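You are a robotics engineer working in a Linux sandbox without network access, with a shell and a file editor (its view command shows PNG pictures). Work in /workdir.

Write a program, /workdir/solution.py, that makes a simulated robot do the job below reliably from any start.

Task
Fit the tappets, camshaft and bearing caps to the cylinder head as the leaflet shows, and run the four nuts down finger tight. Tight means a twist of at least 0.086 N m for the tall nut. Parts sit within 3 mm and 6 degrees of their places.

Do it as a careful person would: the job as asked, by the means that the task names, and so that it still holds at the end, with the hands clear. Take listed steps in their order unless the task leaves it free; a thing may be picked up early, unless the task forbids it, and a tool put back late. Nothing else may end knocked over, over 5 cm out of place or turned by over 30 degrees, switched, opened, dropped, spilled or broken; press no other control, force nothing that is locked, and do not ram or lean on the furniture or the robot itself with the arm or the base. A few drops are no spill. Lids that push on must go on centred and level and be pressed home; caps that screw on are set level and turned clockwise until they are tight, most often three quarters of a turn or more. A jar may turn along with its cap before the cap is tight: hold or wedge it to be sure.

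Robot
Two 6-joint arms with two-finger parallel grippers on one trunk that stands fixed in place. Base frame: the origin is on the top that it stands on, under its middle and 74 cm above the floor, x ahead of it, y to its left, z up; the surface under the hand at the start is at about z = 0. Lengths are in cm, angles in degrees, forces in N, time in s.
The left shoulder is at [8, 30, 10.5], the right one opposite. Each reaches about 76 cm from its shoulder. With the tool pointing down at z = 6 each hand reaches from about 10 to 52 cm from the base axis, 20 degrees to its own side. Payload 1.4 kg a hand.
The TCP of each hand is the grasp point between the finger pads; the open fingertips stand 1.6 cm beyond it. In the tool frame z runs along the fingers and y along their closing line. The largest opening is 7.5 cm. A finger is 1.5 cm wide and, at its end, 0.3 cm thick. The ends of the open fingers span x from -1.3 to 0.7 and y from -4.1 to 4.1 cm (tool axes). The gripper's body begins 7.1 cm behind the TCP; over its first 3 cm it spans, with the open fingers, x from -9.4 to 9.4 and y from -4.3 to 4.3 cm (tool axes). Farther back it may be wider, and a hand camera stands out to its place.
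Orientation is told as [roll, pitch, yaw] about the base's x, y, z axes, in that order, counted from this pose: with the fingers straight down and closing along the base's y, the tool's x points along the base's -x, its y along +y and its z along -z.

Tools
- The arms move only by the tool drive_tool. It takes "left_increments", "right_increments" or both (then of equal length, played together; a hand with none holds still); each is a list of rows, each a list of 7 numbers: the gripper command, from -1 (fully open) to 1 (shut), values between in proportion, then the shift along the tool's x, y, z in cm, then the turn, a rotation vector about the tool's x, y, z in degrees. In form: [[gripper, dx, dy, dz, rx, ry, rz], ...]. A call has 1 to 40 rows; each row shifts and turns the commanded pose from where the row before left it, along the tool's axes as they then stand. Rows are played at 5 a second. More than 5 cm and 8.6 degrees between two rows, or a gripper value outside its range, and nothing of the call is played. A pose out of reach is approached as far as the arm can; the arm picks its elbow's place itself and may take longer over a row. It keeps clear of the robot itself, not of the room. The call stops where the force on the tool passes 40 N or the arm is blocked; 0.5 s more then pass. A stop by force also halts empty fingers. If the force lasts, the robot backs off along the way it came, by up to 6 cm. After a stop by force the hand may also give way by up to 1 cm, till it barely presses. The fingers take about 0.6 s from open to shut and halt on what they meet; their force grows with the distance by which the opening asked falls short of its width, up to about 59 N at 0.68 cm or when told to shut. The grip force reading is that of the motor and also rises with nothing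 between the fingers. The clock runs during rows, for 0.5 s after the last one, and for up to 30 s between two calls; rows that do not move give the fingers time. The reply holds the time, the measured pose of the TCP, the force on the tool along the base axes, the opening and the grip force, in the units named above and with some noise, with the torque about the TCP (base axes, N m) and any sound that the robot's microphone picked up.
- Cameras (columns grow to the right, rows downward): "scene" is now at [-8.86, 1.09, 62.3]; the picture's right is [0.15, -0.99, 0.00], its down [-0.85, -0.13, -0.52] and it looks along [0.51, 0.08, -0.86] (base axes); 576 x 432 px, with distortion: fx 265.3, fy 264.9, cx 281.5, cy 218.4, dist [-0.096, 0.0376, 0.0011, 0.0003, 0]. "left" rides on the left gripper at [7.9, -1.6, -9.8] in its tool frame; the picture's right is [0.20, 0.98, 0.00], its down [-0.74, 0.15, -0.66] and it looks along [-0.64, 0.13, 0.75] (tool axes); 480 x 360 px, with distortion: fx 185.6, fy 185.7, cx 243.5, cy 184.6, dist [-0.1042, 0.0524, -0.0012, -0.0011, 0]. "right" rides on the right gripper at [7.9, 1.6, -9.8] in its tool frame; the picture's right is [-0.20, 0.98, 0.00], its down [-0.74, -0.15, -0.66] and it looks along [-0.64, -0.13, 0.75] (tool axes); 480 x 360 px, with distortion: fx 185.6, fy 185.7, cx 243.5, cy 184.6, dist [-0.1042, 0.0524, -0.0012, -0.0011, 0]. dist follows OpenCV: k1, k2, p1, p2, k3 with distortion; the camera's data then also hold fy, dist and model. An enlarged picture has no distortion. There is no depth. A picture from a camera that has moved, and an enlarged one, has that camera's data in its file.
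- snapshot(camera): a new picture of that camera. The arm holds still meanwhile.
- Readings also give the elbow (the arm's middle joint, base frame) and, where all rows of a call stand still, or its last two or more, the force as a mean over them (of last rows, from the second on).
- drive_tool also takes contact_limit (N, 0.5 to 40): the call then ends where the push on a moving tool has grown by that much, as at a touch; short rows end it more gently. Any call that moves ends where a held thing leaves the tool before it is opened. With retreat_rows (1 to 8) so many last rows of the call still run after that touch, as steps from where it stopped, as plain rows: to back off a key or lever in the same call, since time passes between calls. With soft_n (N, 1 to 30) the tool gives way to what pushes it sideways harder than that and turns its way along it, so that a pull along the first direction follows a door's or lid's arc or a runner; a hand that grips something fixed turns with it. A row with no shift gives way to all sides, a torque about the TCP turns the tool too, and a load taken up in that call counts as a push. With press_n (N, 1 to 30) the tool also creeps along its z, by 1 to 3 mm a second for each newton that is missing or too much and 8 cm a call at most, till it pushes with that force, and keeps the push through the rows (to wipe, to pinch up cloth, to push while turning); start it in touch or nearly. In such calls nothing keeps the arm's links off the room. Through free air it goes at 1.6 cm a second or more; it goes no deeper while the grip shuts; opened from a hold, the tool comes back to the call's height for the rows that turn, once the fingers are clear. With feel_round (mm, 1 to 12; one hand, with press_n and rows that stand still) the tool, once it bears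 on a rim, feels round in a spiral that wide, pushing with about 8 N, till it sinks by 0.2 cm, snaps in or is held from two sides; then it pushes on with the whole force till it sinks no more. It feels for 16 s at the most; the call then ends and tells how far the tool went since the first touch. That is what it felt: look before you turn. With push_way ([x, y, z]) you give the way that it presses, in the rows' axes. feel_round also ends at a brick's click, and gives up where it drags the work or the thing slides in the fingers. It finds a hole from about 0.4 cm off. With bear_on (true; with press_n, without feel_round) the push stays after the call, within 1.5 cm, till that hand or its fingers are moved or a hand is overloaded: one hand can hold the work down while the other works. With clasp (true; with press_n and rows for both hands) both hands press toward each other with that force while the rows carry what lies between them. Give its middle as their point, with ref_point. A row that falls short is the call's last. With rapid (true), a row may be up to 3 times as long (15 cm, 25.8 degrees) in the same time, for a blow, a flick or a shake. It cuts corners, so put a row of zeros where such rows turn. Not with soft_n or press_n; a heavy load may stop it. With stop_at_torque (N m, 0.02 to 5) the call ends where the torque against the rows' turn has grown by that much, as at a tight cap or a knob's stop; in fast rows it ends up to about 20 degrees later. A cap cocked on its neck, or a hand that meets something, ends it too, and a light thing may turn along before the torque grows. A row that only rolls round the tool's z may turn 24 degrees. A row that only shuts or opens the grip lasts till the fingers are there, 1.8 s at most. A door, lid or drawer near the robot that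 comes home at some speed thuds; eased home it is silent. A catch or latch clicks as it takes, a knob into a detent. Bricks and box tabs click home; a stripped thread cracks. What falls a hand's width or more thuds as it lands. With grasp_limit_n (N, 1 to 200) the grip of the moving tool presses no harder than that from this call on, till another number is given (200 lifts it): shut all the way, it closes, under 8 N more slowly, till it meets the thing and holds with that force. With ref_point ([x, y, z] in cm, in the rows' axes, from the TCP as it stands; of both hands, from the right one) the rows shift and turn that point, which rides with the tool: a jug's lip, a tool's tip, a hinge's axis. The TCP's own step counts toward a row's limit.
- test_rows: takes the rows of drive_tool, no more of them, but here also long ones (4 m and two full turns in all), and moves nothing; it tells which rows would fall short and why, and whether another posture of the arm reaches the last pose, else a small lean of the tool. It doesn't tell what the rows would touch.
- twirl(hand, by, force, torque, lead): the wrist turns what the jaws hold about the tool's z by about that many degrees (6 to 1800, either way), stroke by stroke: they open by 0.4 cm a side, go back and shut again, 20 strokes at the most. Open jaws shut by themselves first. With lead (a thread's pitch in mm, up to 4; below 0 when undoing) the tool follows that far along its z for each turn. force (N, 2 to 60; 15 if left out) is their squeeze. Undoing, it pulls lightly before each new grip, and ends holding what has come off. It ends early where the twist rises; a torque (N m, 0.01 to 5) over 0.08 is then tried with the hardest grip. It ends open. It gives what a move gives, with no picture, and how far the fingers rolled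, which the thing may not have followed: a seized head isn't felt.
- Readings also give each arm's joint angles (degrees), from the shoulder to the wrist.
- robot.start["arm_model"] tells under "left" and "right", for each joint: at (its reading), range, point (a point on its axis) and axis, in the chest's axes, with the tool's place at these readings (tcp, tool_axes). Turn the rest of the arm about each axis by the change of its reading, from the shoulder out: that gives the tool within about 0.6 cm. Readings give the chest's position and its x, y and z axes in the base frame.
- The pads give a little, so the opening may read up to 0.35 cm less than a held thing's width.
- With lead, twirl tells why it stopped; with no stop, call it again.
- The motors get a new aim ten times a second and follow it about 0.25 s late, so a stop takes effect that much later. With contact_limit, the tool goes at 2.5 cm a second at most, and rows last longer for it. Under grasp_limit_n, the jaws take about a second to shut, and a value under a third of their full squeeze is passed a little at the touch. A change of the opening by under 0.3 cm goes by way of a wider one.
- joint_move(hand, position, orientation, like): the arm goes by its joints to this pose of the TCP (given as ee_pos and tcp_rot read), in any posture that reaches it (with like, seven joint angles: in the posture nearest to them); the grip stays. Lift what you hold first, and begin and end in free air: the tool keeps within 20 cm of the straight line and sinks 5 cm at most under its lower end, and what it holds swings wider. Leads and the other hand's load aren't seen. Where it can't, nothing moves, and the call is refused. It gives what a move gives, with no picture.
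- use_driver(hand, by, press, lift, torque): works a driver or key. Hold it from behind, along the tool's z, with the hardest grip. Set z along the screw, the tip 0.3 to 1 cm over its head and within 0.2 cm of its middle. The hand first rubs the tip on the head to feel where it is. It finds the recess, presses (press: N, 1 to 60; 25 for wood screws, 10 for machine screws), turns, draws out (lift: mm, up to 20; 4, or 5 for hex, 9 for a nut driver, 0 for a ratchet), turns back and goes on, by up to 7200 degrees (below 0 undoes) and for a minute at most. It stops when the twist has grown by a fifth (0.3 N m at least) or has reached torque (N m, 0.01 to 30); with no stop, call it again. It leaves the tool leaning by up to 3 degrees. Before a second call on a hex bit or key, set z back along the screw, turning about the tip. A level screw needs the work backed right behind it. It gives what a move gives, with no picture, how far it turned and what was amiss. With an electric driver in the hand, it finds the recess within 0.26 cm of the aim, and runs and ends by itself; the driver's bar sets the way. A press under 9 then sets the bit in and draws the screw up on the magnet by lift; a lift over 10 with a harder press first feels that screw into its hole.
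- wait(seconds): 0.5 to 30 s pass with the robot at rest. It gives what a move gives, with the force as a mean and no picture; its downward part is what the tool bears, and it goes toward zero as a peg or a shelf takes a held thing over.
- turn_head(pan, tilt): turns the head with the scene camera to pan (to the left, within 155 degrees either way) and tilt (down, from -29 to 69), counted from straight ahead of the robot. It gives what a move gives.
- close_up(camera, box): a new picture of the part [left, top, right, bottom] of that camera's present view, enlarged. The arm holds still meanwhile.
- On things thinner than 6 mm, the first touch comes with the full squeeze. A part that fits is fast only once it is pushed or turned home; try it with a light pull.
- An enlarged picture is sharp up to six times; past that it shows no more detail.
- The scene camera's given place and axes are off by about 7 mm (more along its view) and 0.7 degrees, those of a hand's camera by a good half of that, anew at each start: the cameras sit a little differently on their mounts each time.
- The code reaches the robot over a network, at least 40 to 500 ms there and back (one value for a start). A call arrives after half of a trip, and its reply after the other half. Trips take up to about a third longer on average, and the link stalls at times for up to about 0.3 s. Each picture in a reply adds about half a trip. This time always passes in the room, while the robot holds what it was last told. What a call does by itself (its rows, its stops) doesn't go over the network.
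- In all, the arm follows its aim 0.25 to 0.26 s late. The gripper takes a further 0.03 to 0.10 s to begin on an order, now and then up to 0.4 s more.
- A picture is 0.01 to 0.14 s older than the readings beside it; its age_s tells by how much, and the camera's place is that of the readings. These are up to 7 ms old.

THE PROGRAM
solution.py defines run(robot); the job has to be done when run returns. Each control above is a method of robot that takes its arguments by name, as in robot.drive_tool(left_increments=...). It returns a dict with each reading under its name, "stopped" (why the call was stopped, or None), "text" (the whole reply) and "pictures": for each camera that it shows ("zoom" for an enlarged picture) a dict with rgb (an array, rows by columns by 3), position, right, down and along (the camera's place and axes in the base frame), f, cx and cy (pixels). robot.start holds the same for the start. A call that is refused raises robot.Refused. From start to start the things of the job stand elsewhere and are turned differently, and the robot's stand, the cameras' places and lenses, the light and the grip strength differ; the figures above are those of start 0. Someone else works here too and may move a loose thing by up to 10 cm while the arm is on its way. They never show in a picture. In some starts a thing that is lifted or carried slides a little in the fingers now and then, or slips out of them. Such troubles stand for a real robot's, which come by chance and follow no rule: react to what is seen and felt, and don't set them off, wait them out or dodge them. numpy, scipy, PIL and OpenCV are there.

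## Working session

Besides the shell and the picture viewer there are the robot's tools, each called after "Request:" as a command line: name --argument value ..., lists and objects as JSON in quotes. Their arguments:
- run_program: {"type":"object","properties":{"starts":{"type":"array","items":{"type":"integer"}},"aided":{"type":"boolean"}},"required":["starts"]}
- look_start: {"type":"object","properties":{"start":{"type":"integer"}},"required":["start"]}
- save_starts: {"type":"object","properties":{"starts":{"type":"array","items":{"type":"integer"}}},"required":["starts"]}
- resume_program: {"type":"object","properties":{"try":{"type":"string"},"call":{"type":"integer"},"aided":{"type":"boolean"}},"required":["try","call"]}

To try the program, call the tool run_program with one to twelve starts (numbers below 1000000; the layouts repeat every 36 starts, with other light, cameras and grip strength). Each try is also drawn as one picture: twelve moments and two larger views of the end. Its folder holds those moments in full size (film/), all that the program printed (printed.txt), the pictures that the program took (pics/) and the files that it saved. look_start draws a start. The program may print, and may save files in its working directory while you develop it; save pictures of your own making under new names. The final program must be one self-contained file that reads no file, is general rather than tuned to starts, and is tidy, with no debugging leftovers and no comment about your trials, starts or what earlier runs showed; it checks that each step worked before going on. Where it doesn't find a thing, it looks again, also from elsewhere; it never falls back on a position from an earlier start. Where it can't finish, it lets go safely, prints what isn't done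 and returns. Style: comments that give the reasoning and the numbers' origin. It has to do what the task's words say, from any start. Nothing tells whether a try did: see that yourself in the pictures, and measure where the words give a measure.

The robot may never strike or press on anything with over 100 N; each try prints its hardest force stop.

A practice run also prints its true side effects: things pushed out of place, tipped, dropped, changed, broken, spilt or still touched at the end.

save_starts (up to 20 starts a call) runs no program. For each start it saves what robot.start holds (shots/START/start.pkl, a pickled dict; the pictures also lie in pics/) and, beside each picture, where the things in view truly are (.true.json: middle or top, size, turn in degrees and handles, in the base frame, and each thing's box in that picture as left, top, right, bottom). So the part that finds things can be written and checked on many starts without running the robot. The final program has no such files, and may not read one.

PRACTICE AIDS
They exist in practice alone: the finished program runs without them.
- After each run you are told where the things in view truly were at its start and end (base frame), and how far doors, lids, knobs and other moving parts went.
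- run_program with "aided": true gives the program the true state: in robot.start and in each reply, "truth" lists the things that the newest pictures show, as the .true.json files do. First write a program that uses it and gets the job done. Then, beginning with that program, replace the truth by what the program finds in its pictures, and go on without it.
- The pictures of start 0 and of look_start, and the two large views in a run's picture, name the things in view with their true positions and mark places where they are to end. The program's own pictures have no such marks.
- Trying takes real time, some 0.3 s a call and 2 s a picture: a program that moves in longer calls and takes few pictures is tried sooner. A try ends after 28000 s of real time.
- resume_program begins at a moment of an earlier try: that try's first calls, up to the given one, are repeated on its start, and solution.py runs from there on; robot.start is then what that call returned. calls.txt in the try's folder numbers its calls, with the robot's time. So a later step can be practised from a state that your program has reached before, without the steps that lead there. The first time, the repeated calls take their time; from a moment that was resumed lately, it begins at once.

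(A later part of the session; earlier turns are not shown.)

```bash
cd /workdir && ls -la && ls src runs shots && wc -l src/*.py *.py && cat src/a_geom.py
```

```text
total 120
drwxr-xr-x  8 agent agent 4096 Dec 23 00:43 .
drwxr-xr-x 22 root  root  4096 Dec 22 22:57 ..
-rw-r--r--  1 agent agent 2792 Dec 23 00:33 ba0.py
-rw-r--r--  1 agent agent 1542 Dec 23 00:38 cal0.py
-rw-r--r--  1 agent agent 1035 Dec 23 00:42 conv.py
-rw-r--r--  1 agent agent  913 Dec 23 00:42 cs0.py
-rw-r--r--  1 agent agent 1490 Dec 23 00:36 dev.py
-rw-r--r--  1 agent agent  969 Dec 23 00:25 e1.py
-rw-r--r--  1 agent agent  766 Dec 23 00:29 e2.py
-rw-r--r--  1 agent agent 1308 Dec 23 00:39 e3.py
-rw-r--r--  1 agent agent 1457 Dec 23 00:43 e4.py
-rw-r--r--  1 agent agent 5316 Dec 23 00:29 explib.py
-rw-r--r--  1 agent agent 1568 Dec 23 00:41 fing0.py
-rw-r--r--  1 agent agent 3117 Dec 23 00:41 fing1.py
-rw-r--r--  1 agent agent 3728 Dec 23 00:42 fing2.py
-rw-r--r--  1 agent agent  830 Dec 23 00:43 fric0.py
-rw-r--r--  1 agent agent 3182 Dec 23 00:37 headfit.py
-rw-r--r--  1 agent agent  814 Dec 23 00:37 hf2.py
-rw-r--r--  1 agent agent 2501 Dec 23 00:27 kin0.py
-rw-r--r--  1 agent agent  709 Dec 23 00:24 mont.py
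-rw-r--r--  1 agent agent 1952 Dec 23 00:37 parfit.py
drwxr-xr-x  2 agent agent 4096 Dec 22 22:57 pics
drwxr-xr-x  8 agent agent 4096 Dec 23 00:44 runs
drwxr-xr-x 22 agent agent 4096 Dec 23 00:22 shots
-rw-r--r--  1 agent agent 6773 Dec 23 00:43 solution.py
drwxr-xr-x  2 agent agent 4096 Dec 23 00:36 src
drwxr-xr-x  3 agent agent 4096 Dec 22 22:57 start0
drwxr-xr-x  2 agent agent 4096 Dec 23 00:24 v
runs:
002_start0
003_start0
004_start0
005_start0
006_start0
006_start1

shots:
0
1
10
11
12
13
14
15
16
17
18
19
2
3
4
5
6
7
8
9

src:
a_geom.py
b_vision.py
  127 src/a_geom.py
  242 src/b_vision.py
   31 ba0.py
   30 cal0.py
   20 conv.py
   17 cs0.py
   28 dev.py
   18 e1.py
   16 e2.py
   25 e3.py
   28 e4.py
  104 explib.py
   26 fing0.py
   53 fing1.py
   64 fing2.py
   13 fric0.py
   59 headfit.py
   16 hf2.py
   53 kin0.py
   15 mont.py
   37 parfit.py
  132 solution.py
 1154 total
import itertools

import cv2
import numpy as np
from scipy.spatial import ConvexHull
from scipy.spatial.transform import Rotation

X, Y, Z = np.eye(3)


# ---------------------------------------------------------------- poses (4 x 4, cm)

def unit(v):
    v = np.asarray(v, float)
    return v / np.maximum(np.linalg.norm(v, axis=-1, keepdims=True), 1e-12)


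def turn(vector):
    """Rotation matrix of a rotation vector in radians."""
    return cv2.Rodrigues(np.asarray(vector, float))[0]


def turn_of(R):
    return Rotation.from_matrix(R).as_rotvec()


def about(axis, degrees):
    return turn(unit(axis) * np.radians(degrees))


def pose(p=(0, 0, 0), R=None):
    T = np.eye(4)
    T[:3, 3] = p
    if R is not None:
        T[:3, :3] = R
    return T


def flat_pose(x, y, z, yaw):
    return pose((x, y, z), about(Z, yaw))


def inv(T):
    return pose(-T[:3, :3].T @ T[:3, 3], T[:3, :3].T)


def apply(T, points):
    return np.asarray(points, float) @ T[:3, :3].T + T[:3, 3]


def nudge(T, d):
    """T shifted by d[:3] and turned by d[3:], both in its own axes."""
    return T @ pose(d[:3], turn(d[3:]))


def gap(A, B):
    """The nudge that takes A to B."""
    D = inv(A) @ B
    return np.r_[D[:3, 3], turn_of(D[:3, :3])]


def angle_between(a, b):
    return float(np.degrees(np.arccos(np.clip(unit(a) @ unit(b), -1, 1))))


def yaw_of(v):
    return float(np.degrees(np.arctan2(v[1], v[0])))


def wrap(angle, period=360.0):
    return (angle + period / 2) % period - period / 2


def prior_of(shift, degrees):
    """Information matrix of a pose known to so many cm and degrees (each one number or three)."""
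    sd = np.r_[np.ones(3) * shift, np.ones(3) * np.radians(degrees)]
    return np.diag(1 / sd ** 2)


# ---------------------------------------------------------------- convex solids

class Solid:
    """A convex body as the planes that bound it; it hides edges and stands in the hand's way."""

    def __init__(self, corners, planes=None):
        self.corners = np.asarray(corners, float)
        if planes is None:
            planes = np.unique(np.round(ConvexHull(self.corners).equations, 4), axis=0)
        self.planes = planes
        self.middle = self.corners.mean(0)
        self.radius = np.linalg.norm(self.corners - self.middle, axis=1).max()

    def moved(self, T):
        normals = self.planes[:, :3] @ T[:3, :3].T
        return Solid(apply(T, self.corners), np.c_[normals, self.planes[:, 3] - normals @ T[:3, 3]])

    def distance(self, points):
        """Lower bound of the distance of points, below 0 inside."""
        return (points @ self.planes[:, :3].T + self.planes[:, 3]).max(-1)

    def hides(self, eye, points, grow=0.0):
        """Which of the points lie behind the solid, seen from the eye."""
        rate = (points - eye) @ self.planes[:, :3].T
        room = grow - (self.planes[:, :3] @ eye + self.planes[:, 3])
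        t = room / np.where(np.abs(rate) < 1e-9, 1e-9, rate)
        enter = np.where(rate < -1e-9, t, -np.inf).max(1)
        leave = np.where(rate >= -1e-9, t, np.inf).min(1)
        return (enter < leave) & (enter < 1) & (leave > 0)


def box(xs, ys, zs):
    return Solid(list(itertools.product(xs, ys, zs)))


def ring_points(centre, radius, n, axis=Z, phase=0.0):
    u = X if abs(axis[0]) < 0.5 else Y
    a = phase + np.arange(n) * 2 * np.pi / n
    return np.asarray(centre, float) + radius * (np.outer(np.cos(a), u) + np.outer(np.sin(a), np.cross(axis, u)))


def drum(a, b, radius, n=16):
    axis = unit(np.subtract(b, a))
    return Solid(np.r_[ring_points(a, radius, n, axis), ring_points(b, radius, n, axis)])


def moved(solids, T):
    return [s.moved(T) for s in solids]
```

```bash
cd /workdir && cat src/b_vision.py
```

```text
# ---------------------------------------------------------------- pictures and edge fitting

class View:
    """An undistorted picture. `read` is the camera's pose as the robot tells it."""

    def __init__(self, picture):
        self.rgb = np.asarray(picture["rgb"], np.float32)
        self.f, self.c = float(picture["f"]), np.array([picture["cx"], picture["cy"]], float)
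        self.c -= 0.5  # cx and cy count from the corner of the first pixel
        if "dist" in picture:
            lens = np.array([[self.f, 0, self.c[0]], [0, picture["fy"], self.c[1]], [0, 0, 1]])
            ideal = np.array([[self.f, 0, self.c[0]], [0, self.f, self.c[1]], [0, 0, 1]])
            self.rgb = cv2.undistort(self.rgb, lens, np.asarray(picture["dist"], float), None, ideal)
        axes = np.array([picture["right"], picture["down"], picture["along"]], float).T
        self.read = pose(picture["position"], Rotation.from_matrix(axes).as_matrix())
        self.size = np.array(self.rgb.shape[1::-1])
        self._soft = {}

    def soft(self, sigma):
        if sigma not in self._soft:
            self._soft[sigma] = cv2.GaussianBlur(self.rgb, (0, 0), sigma)
        return self._soft[sigma]

    def pixel(self, points):
        """Pixels of points in the camera's axes."""
        return self.c + self.f * points[..., :2] / np.maximum(points[..., 2:], 1e-3)

    def ray(self, pixels):
        pixels = np.asarray(pixels, float)
        return np.concatenate([(pixels - self.c) / self.f, np.ones(pixels.shape[:-1] + (1,))], -1)

    def inside(self, pixels, border=0):
        return ((pixels >= border) & (pixels <= self.size - 1 - border)).all(-1)

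    def colours(self, pixels, sigma=0.7):
        flat = pixels.reshape(-1, pixels.shape[-2], 2).astype(np.float32)
        got = cv2.remap(self.soft(sigma), flat, None, cv2.INTER_LINEAR, borderMode=cv2.BORDER_REPLICATE)
        return got.reshape(pixels.shape[:-1] + (3,))


# What is expected across an edge, as weights on the relative change of red, green and blue toward
# its inner side. Relative changes are the same under any brightness and colour cast.
ANY = np.zeros(3)
BRIGHT = np.ones(3) / 3
DARK = -BRIGHT
RED = np.array([0.6, -0.6, 0.0])
BRASS = np.array([0.7, 0.0, -0.7])
NOT_GREEN = np.array([1.0, -1.6, 0.6])


class Edges:
    """Sample points on the edges of a model: place, direction, inner side, expected change, label."""

    def __init__(self):
        self.parts = []

    def add(self, points, tangents, inner, kind, label):
        n = len(points)
        if n:
            full = [np.broadcast_to(np.asarray(v, float), (n, 3)) for v in (points, tangents, inner, kind)]
            self.parts.append((np.concatenate(full, 1), [label] * n))

    def line(self, a, b, inner, kind, label, step):
        a, b = np.asarray(a, float), np.asarray(b, float)
        n = max(1, int(np.linalg.norm(b - a) / step))
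        self.add(a + np.outer((np.arange(n) + 0.5) / n, b - a), unit(b - a), inner, kind, label)

    def circle(self, centre, radius, kind, label, n, axis=Z, keep=None):
        """`keep` picks samples by their outward direction."""
        out = ring_points((0, 0, 0), 1.0, n, axis, 0.1)
        if keep is not None:
            out = out[keep(out)]
        self.add(np.asarray(centre) + radius * out, np.cross(axis, out), -out, kind, label)

    def flanks(self, a, b, radius, eye, kind, label, step):
        """The two outlines of a cylinder from a to b."""
        a, b = np.asarray(a, float), np.asarray(b, float)
        axis = unit(b - a)
        toward = (eye - a) - axis * ((eye - a) @ axis)
        cos = min(radius / max(np.linalg.norm(toward), 1e-6), 1.0)
        for side in (-1, 1):
            out = cos * unit(toward) + side * np.sqrt(1 - cos ** 2) * np.cross(axis, unit(toward))
            self.line(a + radius * out, b + radius * out, -out, kind, label, step)

    def prism(self, outline, z0, z1, eye, outer, crease, label, step, trim=0.08):
        """An upright prism over a counter-clockwise outline: `outer` on its contour, `crease` inside it."""
        corners = np.c_[np.asarray(outline, float), np.zeros(len(outline))]
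        along = unit(np.roll(corners, -1, 0) - corners)
        out = np.cross(along, Z)
        seen = ((eye - corners) * out).sum(1) > 0
        for i, a in enumerate(corners):
            a0, b0 = a + trim * along[i], corners[(i + 1) % len(corners)] - trim * along[i]
            for z, face_seen, inward in ((z1, eye[2] > z1, -Z), (z0, eye[2] < z0, Z)):
                if face_seen != seen[i]:
                    self.line(a0 + z * Z, b0 + z * Z, -out[i] if face_seen else inward, outer, label, step)
                elif face_seen and crease is not None:
                    self.line(a0 + z * Z, b0 + z * Z, -out[i], crease, label + " crease", step)
            if seen[i] != seen[i - 1] and z1 - z0 > 4 * trim:
                self.line(a + (z0 + trim) * Z, a + (z1 - trim) * Z, along[i] if seen[i] else -along[i - 1],
                          outer, label, step)

    def include(self, other, T):
        for data, labels in other.parts:
            p, t, s = apply(T, data[:, :3]), data[:, 3:6] @ T[:3, :3].T, data[:, 6:9] @ T[:3, :3].T
            self.parts.append((np.c_[p, t, s, data[:, 9:]], labels))

    def arrays(self):
        data = np.concatenate([p[0] for p in self.parts])
        return data[:, :3], data[:, 3:6], data[:, 6:9], data[:, 9:], np.concatenate([p[1] for p in self.parts])


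class Sampled:
    """The edge samples of a model that a view shows, for the model at T in the camera's axes."""

    def __init__(self, view, model, T, screens):
        eye = inv(T)[:3, 3]
        points, tangents, inner, kinds, labels = model.edges(eye).arrays()
        q = apply(T, points)
        keep = (q[:, 2] > 2) & view.inside(view.pixel(q), 3)
        # A sample lies on its own body, so that body is shrunk a little; other things are grown.
        for solid in model.solids:
            keep[keep] = ~solid.hides(eye, points[keep], -0.06)
        for solid in screens:
            keep[keep] = ~solid.hides(np.zeros(3), q[keep], 0.1)
        self.points, self.kinds, self.labels, q = points[keep], kinds[keep], labels[keep], q[keep]
        self.pixels = view.pixel(q)
        self.along = unit(view.pixel(q + 0.01 * tangents[keep] @ T[:3, :3].T) - self.pixels)
        across = self.along[:, ::-1] * [1, -1]
        inward = view.pixel(q + 0.01 * inner[keep] @ T[:3, :3].T) - self.pixels
        self.normals = across * np.where((across * inward).sum(1) < 0, -1, 1)[:, None]
        # How far each sample moves across its edge, in pixels, for a nudge of the model.
        g = view.f / q[:, 2:] * np.c_[self.normals, -(self.normals * q[:, :2]).sum(1) / q[:, 2]] @ T[:3, :3]
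        self.jacobian = np.c_[g, np.cross(self.points, g)]


def strength(change, kinds):
    """0 to 1: how well relative colour changes match what is expected; 4 % a pixel counts half."""
    signed = np.maximum((change * kinds).sum(-1), 0)
    s = np.where(np.abs(kinds).sum(-1) > 0, signed, np.sqrt((change ** 2).mean(-1)))
    return s / (s + 0.04)


def find_edges(view, s, reach):
    """For each sample the offset across its edge (px) of the likeliest edge within reach, and its strength."""
    step = max(0.5, reach / 10)
    sigma = 0.7 if step < 0.8 else 1.2 if step < 1.6 else 2.0
    offsets = np.arange(-np.ceil(reach / step) - 4, np.ceil(reach / step) + 5) * step
    grid = s.pixels[:, None] + offsets[None, :, None] * s.normals[:, None]
    colour = sum(view.colours(grid + k * s.along[:, None], sigma) for k in (-1.2, 0, 1.2)) / 3
    # Dividing by a wide mean, not by the pixel itself, keeps the edge from creeping to its dark side.
    level = cv2.blur(colour, (9, 1), borderType=cv2.BORDER_REPLICATE) + 20
    slope = np.gradient(colour, step, axis=1)
    match = strength(slope / level * (sigma / 0.7) ** 0.5, s.kinds[:, None])
    peak = np.zeros_like(match, bool)
    peak[:, 3:-3] = (match[:, 3:-3] >= match[:, 2:-4]) & (match[:, 3:-3] > match[:, 4:-2])
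    merit = np.where(peak, match ** 2 * np.exp(-2 * (offsets / reach) ** 2), 0)
    rows, best = np.arange(len(merit)), merit.argmax(1).clip(3, len(offsets) - 4)
    found = np.where(merit[rows, best] > 0, match[rows, best], 0)
    # The place itself is the peak of the plain slope, taken along the colour change that was found.
    plain = (slope * unit(slope[rows, best])[:, None]).sum(-1)
    for _ in range(2):
        best += np.stack([plain[rows, best + k] for k in (-1, 0, 1)]).argmax(0) - 1
    a, b, c = (plain[rows, best + k] for k in (-1, 0, 1))
    return offsets[best] + step * np.clip(0.5 * (a - c) / np.minimum(a - 2 * b + c, -1e-6), -0.5, 0.5), found


class Fit:
    """A model's pose T in the camera's axes, with what the picture alone tells of it (info)."""

    def __init__(self, T, info=None, labels=(), hits=()):
        self.T, self.info = T, np.zeros((6, 6)) if info is None else info
        self.labels, self.hits = np.asarray(labels, str), np.asarray(hits, float)
        self.count = len(self.hits)
        self.score = float(self.hits.mean()) if self.count else 0.0

    def share(self, word):
        """Mean match and number of the samples whose label holds the word."""
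        mine = np.char.find(self.labels, word) >= 0
        return (float(self.hits[mine].mean()) if mine.any() else 0.0), int(mine.sum())


def fit_edges(view, model, T, prior, reach=6.0, screens=(), expected=None):
    """Pull the model onto the picture's edges, searching ever less widely.

    The prior holds it to `expected` (T if None); screens are solids in the camera's axes that hide it.
    """
    expected = T if expected is None else expected
    reaches = [2.5, 2.5]
    while reaches[0] < reach:
        reaches.insert(0, reaches[0] * 1.5)
    for width in reaches:
        s = Sampled(view, model, T, screens)
        if len(s.points) < 8:
            return Fit(T)
        offset, found = find_edges(view, s, width)
        scale, d, pull = 0.3 * width, np.zeros(6), gap(T, expected)
        for _ in range(5):
            near = 1 / (1 + ((offset - s.jacobian @ d) / scale) ** 2)
            # Neighbouring samples share their errors, so each counts as if it were 1 px off.
            w = found ** 2 * near ** 2 / max(1.0, scale) ** 2
            info = s.jacobian.T @ (w[:, None] * s.jacobian)
            d = np.linalg.solve(info + prior, s.jacobian.T @ (w * offset) + prior @ pull)
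        T = nudge(T, d)
    hits = np.clip(found / 0.5, 0, 1) * np.exp(-0.5 * ((offset - s.jacobian @ d) / 1.0) ** 2)
    return Fit(T, info, s.labels, hits)


def best_shifts(view, model, T, reach, screens=(), count=1):
    """The shifts in the picture (px), within reach, that lay the model's edges best on the picture's."""
    s = Sampled(view, model, T, screens)
    if len(s.points) < 8:
        return [(0.0, np.zeros(2))]
    pick = slice(None, None, 1 + len(s.points) // 300)
    step = 2 if reach < 30 else 3
    image = view.soft(0.6 * step)
    level = view.soft(4.0) + 20
    gx, gy = np.gradient(image, axis=1) / level, np.gradient(image, axis=0) / level
    axis = np.arange(-int(reach // step), int(reach // step) + 1) * step
    shifts = np.stack(np.meshgrid(axis, axis), -1).reshape(-1, 2)
    at = np.rint(s.pixels[pick][:, None] + shifts).astype(int)
    ok = view.inside(at)
    u, v = np.clip(at, 0, view.size - 1).transpose(2, 0, 1)
    n = s.normals[pick][:, None, None]
    across = gx[v, u] * n[..., 0] + gy[v, u] * n[..., 1]
    lengthwise = gy[v, u] * n[..., 0] - gx[v, u] * n[..., 1]
    aligned = (across ** 2).sum(-1) / ((across ** 2 + lengthwise ** 2).sum(-1) + 1e-9)
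    score = (strength(1.5 * across, s.kinds[pick][:, None]) * aligned ** 2 * ok).mean(0)
    best = []
    for _ in range(count):
        i = score.argmax()
        best.append((float(score[i]), shifts[i].astype(float)))
        score[np.linalg.norm(shifts - shifts[i], axis=1) < 3 * step] = 0
    return best


def swung(view, T, shift, point=(0, 0, 0)):
    """T as it would be if the camera were turned so that the model's point moves by shift pixels."""
    q = apply(T, point)
    a, b = unit(q), unit(view.ray(view.pixel(q) + shift))
    return pose(R=turn(np.cross(a, b))) @ T
```

```bash
cd /workdir && cat explib.py e4.py dev.py headfit.py fing2.py
```

```text
import numpy as np, pickle, time, os
from scipy.spatial.transform import Rotation as Rot
np.set_printoptions(precision=2,suppress=True,linewidth=200)
R0=np.diag([-1.,1,-1])
def rpy(r,p,y): return Rot.from_euler('xyz',[r,p,y],degrees=True).as_matrix()@R0
def to_rpy(R): return Rot.from_matrix(R@R0).as_euler('xyz',degrees=True)
def rod(a,t):
    K=np.array([[0,-a[2],a[1]],[a[2],0,-a[0]],[-a[1],a[0],0]])
    return np.eye(3)+np.sin(t)*K+(1-np.cos(t))*K@K
JI=[0,1,3,4,5,6]
class Kin:
    def __init__(s,start,h):
        m=start['arm_model'][h]; I=JI; c=np.array(start['chest position'])
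        s.q0=np.array(m['at'])[I]; s.rng=np.array(m['range'])[I]
        s.P=np.array(m['point'])[I]+c; s.A=np.array(m['axis'])[I]; s.A/=np.linalg.norm(s.A,axis=1)[:,None]
        s.p=np.array(m['tcp'])+c; s.R=Rot.from_matrix(np.array(m['tool_axes']).T).as_matrix()
    def fk(s,q,full=False):
        R=np.eye(3);t=np.zeros(3);Ps=[];As=[]
        for i in range(6):
            Ps.append(R@s.P[i]+t);As.append(R@s.A[i])
            Q=rod(s.A[i],np.radians(q[i]-s.q0[i]))
            t=t+R@(s.P[i]-Q@s.P[i]);R=R@Q
        if full: return R@s.p+t,R@s.R,np.array(Ps),np.array(As)
        return R@s.p+t,R@s.R
    def ik(s,p,R,q,n=40):
        q=np.array(q,float)
        for _ in range(n):
            pp,RR,P,A=s.fk(q,True)
            e=np.r_[p-pp,20*Rot.from_matrix(R@RR.T).as_rotvec()]
            if np.linalg.norm(e)<1e-3: break
            J=np.r_[np.cross(A,pp-P).T,20*A.T]
            d=np.degrees(np.linalg.solve(J.T@J+0.5*np.eye(6),J.T@e))
            q+=d*min(1,30/np.abs(d).max())
        return q,np.linalg.norm(e)
    def margin(s,q): return min((q-s.rng[:,0]).min(),(s.rng[:,1]-q).min())
def lean(h,p,yaw,deg):
    """tool down, turned by yaw, tip leaning outward from the arm's base by deg"""
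    d=np.array([p[0]-6,p[1]-(30 if h=='left' else -30),0.]); d/=np.linalg.norm(d)
    return rod(np.cross(d,[0,0,1.]),np.radians(deg))@rpy(0,0,yaw)
class Rec:
    def __init__(s,robot,start0=None):
        s.robot=robot; s.log=[('start',{},robot.start)]; s.last=robot.start; s.grip={'left':-1,'right':-1}
        st=robot.start if 'arm_model' in robot.start else start0
        s.k={h:Kin(st,h) for h in s.grip}
    def call(s,name,**kw):
        t=time.time()
        r=getattr(s.robot,name)(**kw)
        s.log.append((name,kw,r))
        if 'time_s' in r: s.last=r
        s.dt=time.time()-t
        return r
    def q(s,h): return np.array(s.last[h+'_joint angles'])[JI]
    def pose(s,h): return np.array(s.last[h+'_ee_pos']), rpy(*s.last[h+'_tcp_rot'])
    def torows(s,poses,g):
        return [[g]+list(map(float,a[1].T@(b[0]-a[0])))+list(map(float,Rot.from_matrix(a[1].T@b[1]).as_rotvec(degrees=True))) for a,b in zip(poses,poses[1:])]
    def extra(s,r):
        return [l for l in r['text'].split('\n') if not l.startswith(('time_s','left_','right_','chest','head pan')) and 'allow a turn' not in l]
    def report(s,h,p,R,r):
        q,Q=s.pose(h)
        print(len(s.log)-1,h,'go',p,'err',q-p,Rot.from_matrix(Q@R.T).as_rotvec(degrees=True),'F',r[h+'_contact_force'],'op',r[h+'_opening'],r[h+'_finger_force'],r['stopped'],'dt %.1f'%s.dt,'t',r['time_s'],s.extra(r))
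    def go(s,h,p,R,g=None,step=2.0,ang=6.0,hold=0,**kw):
        if g is not None: s.grip[h]=g
        p0,Ra=s.pose(h); p=np.array(p,float)
        rv=Rot.from_matrix(Ra.T@R).as_rotvec()
        n=int(max(1,np.ceil(np.linalg.norm(p-p0)/step),np.ceil(np.degrees(np.linalg.norm(rv))/ang)))
        poses=[(p0+(p-p0)*i/n,Ra@Rot.from_rotvec(rv*i/n).as_matrix()) for i in range(n+1)]
        rows=s.torows(poses,s.grip[h])+[[s.grip[h],0,0,0,0,0,0]]*hold
        r=s.call('drive_tool',**{h+'_increments':rows},**kw)
        s.report(h,p,R,r)
        return r
    def goj(s,h,p,R,g=None,hold=0,q=None):
        if g is not None: s.grip[h]=g
        k=s.k[h]; q0=s.q(h)
        if q is None:
            p=np.array(p,float)
            q,e=k.ik(p,R,k.q0)
            if e>0.01 or k.margin(q)<1: print('UNREACHABLE',h,p,q,e); return None
        else: p,R=k.fk(q)
        n=1
        while True:
            rows=s.torows([k.fk(q0+(q-q0)*i/n) for i in range(n+1)],s.grip[h])
            a=np.array(rows)
            if np.linalg.norm(a[:,1:4],axis=1).max()<3 and np.linalg.norm(a[:,4:],axis=1).max()<8: break
            n+=1
        rows+=[[s.grip[h],0,0,0,0,0,0]]*hold
        for i in range(0,len(rows),40): r=s.call('drive_tool',**{h+'_increments':rows[i:i+40]})
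        s.report(h,p,R,r)
        return r
    def settle(s,h,p,R,n=4,tol=0.05):
        for i in range(n):
            q,Q=s.pose(h)
            if np.linalg.norm(q-p)<tol and np.linalg.norm(Rot.from_matrix(Q@R.T).as_rotvec(degrees=True))<0.5: break
            s.go(h,p,R)
    def gripper(s,h,g,n=4,**kw):
        s.grip[h]=g
        r=s.call('drive_tool',**{h+'_increments':[[g,0,0,0,0,0,0]]*n},**kw)
        print(len(s.log)-1,h,'grip',g,'op',r[h+'_opening'],r[h+'_finger_force'],r['stopped'],s.extra(r))
        return r
    def zoom(s,cam,box): return s.call('close_up',camera=cam,box=[int(v) for v in box])
    def snap(s,cam): return s.call('snapshot',camera=cam)
    def truth(s,name=''):
        r=s.log[-1][2]
        return [(t['name'],t['centre'],t['yaw'],t['tilt']) for t in r.get('truth',[]) if name in t['name']]
    def save(s): pickle.dump(s.log,open('log.pkl','wb'))
def run(robot):
    np.set_printoptions(precision=2,suppress=True,linewidth=200,floatmode='fixed',sign=' ')
    b=Rec(robot); h='right'; k=b.k[h]; rng=np.random.default_rng(0)
    st={'qc':k.ik(*b.pose(h),k.q0)[0]}
    def qm(): return k.ik(*b.pose(h),b.q(h))[0]
    def play(qs,**kw):
        rows=b.torows([k.fk(q) for q in [st['qc']]+list(qs)],-1); st['qc']=np.array(qs[-1])
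        return b.call('drive_tool',right_increments=rows,**kw)
    q1=k.ik(np.array([28,-12,13.]),rpy(0,0,45),k.q0)[0]
    try:
        play([st['qc']+(q1-st['qc'])*(i+1)/12 for i in range(12)])
        print('A'); q0=qm(); off=st['qc']-q0
        stp=np.array([0.05,0.12,0.1,0.06,0.07,0.08])
        for sg,n in ((-1,22),(1,30),(-1,26)):
            for i in range(n):
                qa=qm(); play([st['qc']+sg*stp]); print(sg,'cmd-q',st['qc']-qm(),'moved',qm()-qa)
        print('B dither')
        amp=np.array([0.5,1.5,1.1,0.6,0.7,0.8])
        for i in range(10):
            qt=q1+rng.normal(0,0.7,6); n=8 if i<5 else 14
            play([qt+amp*(-1)**j*(1-j/n) for j in range(n)]+[qt]); print('cmd-q',qt-qm(),k.fk(qm())[0]-k.fk(qt)[0],b.dt)
        print('C steps')
        for i in range(24):
            qa=qm(); d=rng.choice([-1,1],6)*rng.uniform(0.3,3,6); n=1 if i<12 else 5
            qt=np.clip(qa+d,q1-4,q1+3); qc=st['qc']
            play([qc+(qt-qc)*(j+1)/n for j in range(n)]); print('asked',qt-qa,'lag',(qt-qm())*np.sign(qt-qa))
    finally:
        b.save()
import pickle, json, glob, sys, os, time
import numpy as np
np.set_printoptions(precision=2,suppress=True,linewidth=200)
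def load_src(upto='z'):
    g={}
    src=''.join(open(f).read() for f in sorted(glob.glob('/workdir/src/*.py')) if os.path.basename(f)[0]<=upto)
    open('/tmp/_src.py','w').write(src)
    exec(compile(src,'/tmp/_src.py','exec'),g)
    return {k:v for k,v in g.items() if not k.startswith('__')}
def draw(view,model,T,screens=(),scale=2,g=None,img=None,color=None):
    import cv2
    s=g['Sampled'](view,model,T,screens)
    if img is None: img=cv2.resize(view.rgb,None,fx=scale,fy=scale,interpolation=cv2.INTER_CUBIC).clip(0,255).astype(np.uint8)
    if len(s.points)==0: return img
    off,found=g['find_edges'](view,s,2.5)
    for p,a,o,f in zip(s.pixels,s.along,off,found):
        c=color or ((0,255,255) if f>0.3 and abs(o)<1 else (255,0,255))
        q=(p+0.5)*scale-0.5
        cv2.line(img,tuple(np.rint((q-a*2)*16).astype(int)),tuple(np.rint((q+a*2)*16).astype(int)),c,1,cv2.LINE_AA,4)
    return img
def sheet(out,imgs,cols=2,labels=None):
    from PIL import Image, ImageDraw
    w=max(i.shape[1] for i in imgs); h=max(i.shape[0] for i in imgs)
    W=Image.new('RGB',(w*cols,h*((len(imgs)+cols-1)//cols))); d=ImageDraw.Draw(W)
    for k,i in enumerate(imgs):
        W.paste(Image.fromarray(np.clip(i,0,255).astype(np.uint8)),((k%cols)*w,(k//cols)*h))
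        if labels: d.text(((k%cols)*w+3,(k//cols)*h+3),str(labels[k]),fill=(255,255,0))
    W.save(out)
from dev import *
G=load_src('b'); globals().update(G)
D=dict(px=6.0,px0=-6.0,pz0=0.0,py0=-15.0,py1=17.5,pz=0.65,bx0=-5.8,bx=5.3,by0=-12.4,by1=15.0,bz=5.4,br=1.5,kx=3.5,kx0=-3.5,ky0=12.1,ky1=13.9,dz=6.03,rz=7.2,rl=1.52,rs=1.27,wall=0.48,b2=2.4,b1=9.6,dot=0.3,dotz=6.06,tx=4.1,ty=6.0,tw=1.05,tz=10.0,sad=1.1,sx=2.8,sr=0.5,sz=13.0,sc=0.4)
class Head:
    def __init__(s,D):
        s.D=D; d=type('d',(),D)
        s.solids=[box((-d.bx,d.bx),(d.by0+1,d.by1-1),(0,d.bz)),box((-d.bx+1,d.bx-1),(d.by0,d.by1),(0,d.bz))]
        for y in (-d.ty,d.ty):
            s.solids.append(box((-d.tx,d.tx),(y-d.tw,y+d.tw),(5,d.tz-d.sad)))
            for sg in (-1,1):
                s.solids.append(box((sg*d.sad,sg*d.tx),(y-d.tw,y+d.tw),(5,d.tz)))
                s.solids.append(drum((sg*d.sx,y,d.tz),(sg*d.sx,y,d.sz-0.1),d.sr))
    def edges(s,eye):
        d=type('d',(),s.D); e=Edges()
        e.prism([(d.px0,d.py0),(d.px,d.py0),(d.px,d.py1),(d.px0,d.py1)],d.pz0,d.pz,eye,RED,None,'plate',0.63,0.3)
        for sg in (-1,1):
            xx=d.bx if sg>0 else d.bx0
            e.line((xx,d.by0+2,d.bz),(xx,d.by1-2,d.bz),(-sg,0,0),ANY,'body%d'%sg,0.63)
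        e.line((-d.bx+2,d.by0,d.bz),(d.bx-2,d.by0,d.bz),Y,ANY,'body',0.63)
        e.line((-d.bx+2,d.by1,d.bz),(d.bx-2,d.by1,d.bz),-Y,ANY,'body',0.63)
        e.prism([(d.kx0,d.ky0),(d.kx,d.ky0),(d.kx,d.ky1),(d.kx0,d.ky1)],d.dz-0.001,d.dz,eye,DARK,DARK,'slot',0.37,0.15)
        for y,r in ((-d.b1,d.rs),(-d.b2,d.rl),(d.b2,d.rl),(d.b1,d.rs)):
            e.circle((0,y,d.rz),r,DARK,'bore',32)
            e.circle((0,y,d.rz),r+d.wall,ANY,'boss',24)
            e.circle((0,y,d.dotz),d.dot,BRIGHT,'dot',10)
        for y in (-d.ty,d.ty):
            for sg in (-1,1):
                xs=sorted((sg*d.sad,sg*d.tx))
                o=[(xs[0],y-d.tw),(xs[1],y-d.tw),(xs[1],y+d.tw),(xs[0],y+d.tw)]
                for i in range(4):
                    e.line((*o[i],d.tz),(*o[(i+1)%4],d.tz),X,ANY,'tower',0.37)
                for w in (-1,1): e.line((sg*d.tx,y+w*d.tw,6.4),(sg*d.tx,y+w*d.tw,d.tz),X,ANY,'towerv',0.47)
                e.flanks((sg*d.sx,y,d.tz+0.2),(sg*d.sx,y,d.sz-0.2),d.sr,eye,ANY,'stud',0.31)
                e.circle((sg*d.sx,y,d.sz),d.sc,ANY,'studtop',12)
        return e
def views(log):
    out=[]
    last=None
    for i,(n,kw,r) in enumerate(log):
        if 'time_s' in r: last=r
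        if n=='close_up': out.append((kw['camera'],View(r['pictures']['zoom']),last,i))
    return out
if __name__=='__main__':
    L=pickle.load(open('runs/004_start0/log.pkl','rb'))
    H=flat_pose(30.95,5.3,0,0); m=Head(D)
    imgs=[];res=[]
    for cam,v,last,i in views(L):
        if cam=='scene': continue
        C=v.read.copy()
        C[:3,:3]=turn(np.radians([0,2.5,-4.5] if cam=='right' else [0.7,0.3,1.8]))@C[:3,:3]
        T=inv(C)@H
        t=time.time()
        sc,sh=best_shifts(v,m,T,30)[0]
        T2=swung(v,T,sh,apply(inv(T),v.ray(v.size/2)*20))
        f=fit_edges(v,m,T2,prior_of(2,4),12)
        print(cam,i,sc,sh,f.score,f.count,time.time()-t)
        imgs.append(draw(v,m,f.T,g=G,scale=1)); res.append((cam,v,f.T,last))
    sheet('v/a.png',imgs,4)
    pickle.dump([r[2] for r in res],open('/tmp/T004.pkl','wb'))
from parfit import *
from headfit import views
from explib import Kin, JI, rpy
L=pickle.load(open('runs/005_start0/log.pkl','rb'))
F=dict(ax=0.63,ay=0.33,az=1.5,kx=0.65,ky=0.63,k2=0.45,ex=0.63,ey=2.2,bx=-0.6,cx=-2.4,fx=0.7,iy=0.0,cy=0.0)
class Fing:
    solids=[]
    def __init__(s,D,o): s.D=D; s.o=o
    def edges(s,eye):
        d=type('d',(),s.D); e=Edges()
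        for sg in (-1,1):
            def P(x,y,z): return np.array([x,sg*(s.o/2+y),z])
            def seg(a,b,inner,l,lo=0.1,hi=0.9,n=10):
                t=np.linspace(lo,hi,n)[:,None]; e.add(a+t*(b-a),unit(b-a),inner,DARK,l)
            seg(P(d.ax,d.ay,1.5),P(d.ax,d.ky,-0.3),-sg*Y,'outer1',0.2,0.9)
            seg(P(d.ax,d.k2,-0.3),P(d.ax,d.ey,-4.5),-sg*Y,'outer2',0.25,0.8,16)
            if sg*eye[1]<s.o/2-0.3:
                seg(P(d.bx,d.iy,1.6),P(d.cx,d.cy,-1),X,'back',0.15,0.9,12)
                seg(P(d.fx,d.iy,d.az),P(d.bx,d.iy,d.az),-Z,'tip',0.2,0.7,5)
            seg(P(d.ax,0.1,d.az),P(d.ax,0.25,d.az),-Z,'end',0.2,0.8,3)
        return e
if __name__=='__main__':
    mount={'right':[-0.26,-0.07,-0.31,0.11,0,0.17],'left':[0.33,0.3,-0.14,0.36,0.12,-0.05]}
    obs=[]
    for cam,v,last,i in views(L):
        if cam=='scene': continue
        M=inv(pose(last[cam+'_ee_pos'],rpy(*last[cam+'_tcp_rot'])))@v.read
        obs.append((cam+'0',v,inv(M),last[cam+'_opening']))
    for sn in range(20):
        st=pickle.load(open(f'shots/{sn}/start.pkl','rb'))
        for cam in ('left','right'):
            v=View(st['pictures'][cam]); M=inv(pose(st[cam+'_ee_pos'],rpy(*st[cam+'_tcp_rot'])))@v.read
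            obs.append((cam+str(sn),v,inv(M),st[cam+'_opening']))
    keys=sorted({o[0] for o in obs}); dT={h:np.zeros(6) for h in keys}
    for cam,v,T,o in obs:
        if v.f<200:
            sh=best_shifts(v,Fing(F,o),T,14)[0][1]; q=apply(T,[0,0,1.]); dT[cam][:3]=T[:3,:3].T@np.r_[sh*q[2]/v.f,0]
    free=[k for k in F if k not in ('kx','ex','fx')]; nf=len(free); N=nf+6*len(keys)
    for reach in (12,8,8,5,5,3,2.5,2.5):
        A=np.zeros((N,N)); b=np.zeros(N); st={}
        for cam,v,T,o in obs:
            T=nudge(T,dT[cam]); m=Fing(F,o); eye=inv(T)[:3,3]; P0=m.edges(eye).arrays()[0]
            s=Sampled(v,m,T,())
            if len(s.points)<3: continue
            idx=[int(np.argmin(np.abs(P0-p).sum(1))) for p in s.points]
            J=np.zeros((len(idx),N))
            for j,k in enumerate(free): J[:,j]=(((Fing({**F,k:F[k]+1e-5},o).edges(eye).arrays()[0]-P0)[idx]/1e-5)*s.jacobian[:,:3]).sum(1)
            c=nf+6*keys.index(cam); J[:,c:c+6]=s.jacobian
            rr=max(2.5,reach*v.f/450)
            off,f=find_edges(v,s,rr); w=f**4/(1+(off/(0.5*rr))**2)**2/max(1,rr/3)**2*4
            A+=J.T@(w[:,None]*J); b+=J.T@(w*off)
            for l,f_,o_ in zip(s.labels,f,off): st.setdefault(l+str(int(v.f//400)),[]).append((f_,o_))
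        A[:nf,:nf]+=np.eye(nf)/0.3**2
        for j,h in enumerate(keys):
            c=nf+6*j;P=prior_of(0.25,0.3); A[c:c+6,c:c+6]+=P; b[c:c+6]-=P@dT[h]
        d=np.linalg.solve(A,b)
        for k,x in zip(free,d): F[k]+=x
        for j,h in enumerate(keys): dT[h]+=d[nf+6*j:nf+6*j+6]
    sd=np.sqrt(np.diag(np.linalg.inv(A)))
    print({k:(round(float(F[k]),3),round(float(s),2)) for k,s in zip(free,sd)})
    a=np.array([np.r_[x[:3],np.degrees(x[3:])] for x in dT.values()]); print(a.mean(0),a.std(0)); print(dT['left0'],dT['right0']); print(np.abs(a).max(0))
    for l,a in st.items(): a=np.array(a); print(l,len(a),a[:,0].mean().round(2),np.median(a[:,1]).round(2),np.median(np.abs(a[:,1])).round(2))
    for cam in ('left','right'):
        v=[o for o in obs if o[0]==cam+'0'][0]; T=v[2]; m=np.array(mount[cam]); print(cam,'kinematic',gap(T,inv(nudge(inv(T),np.r_[m[:3],np.radians(m[3:])]))))
```

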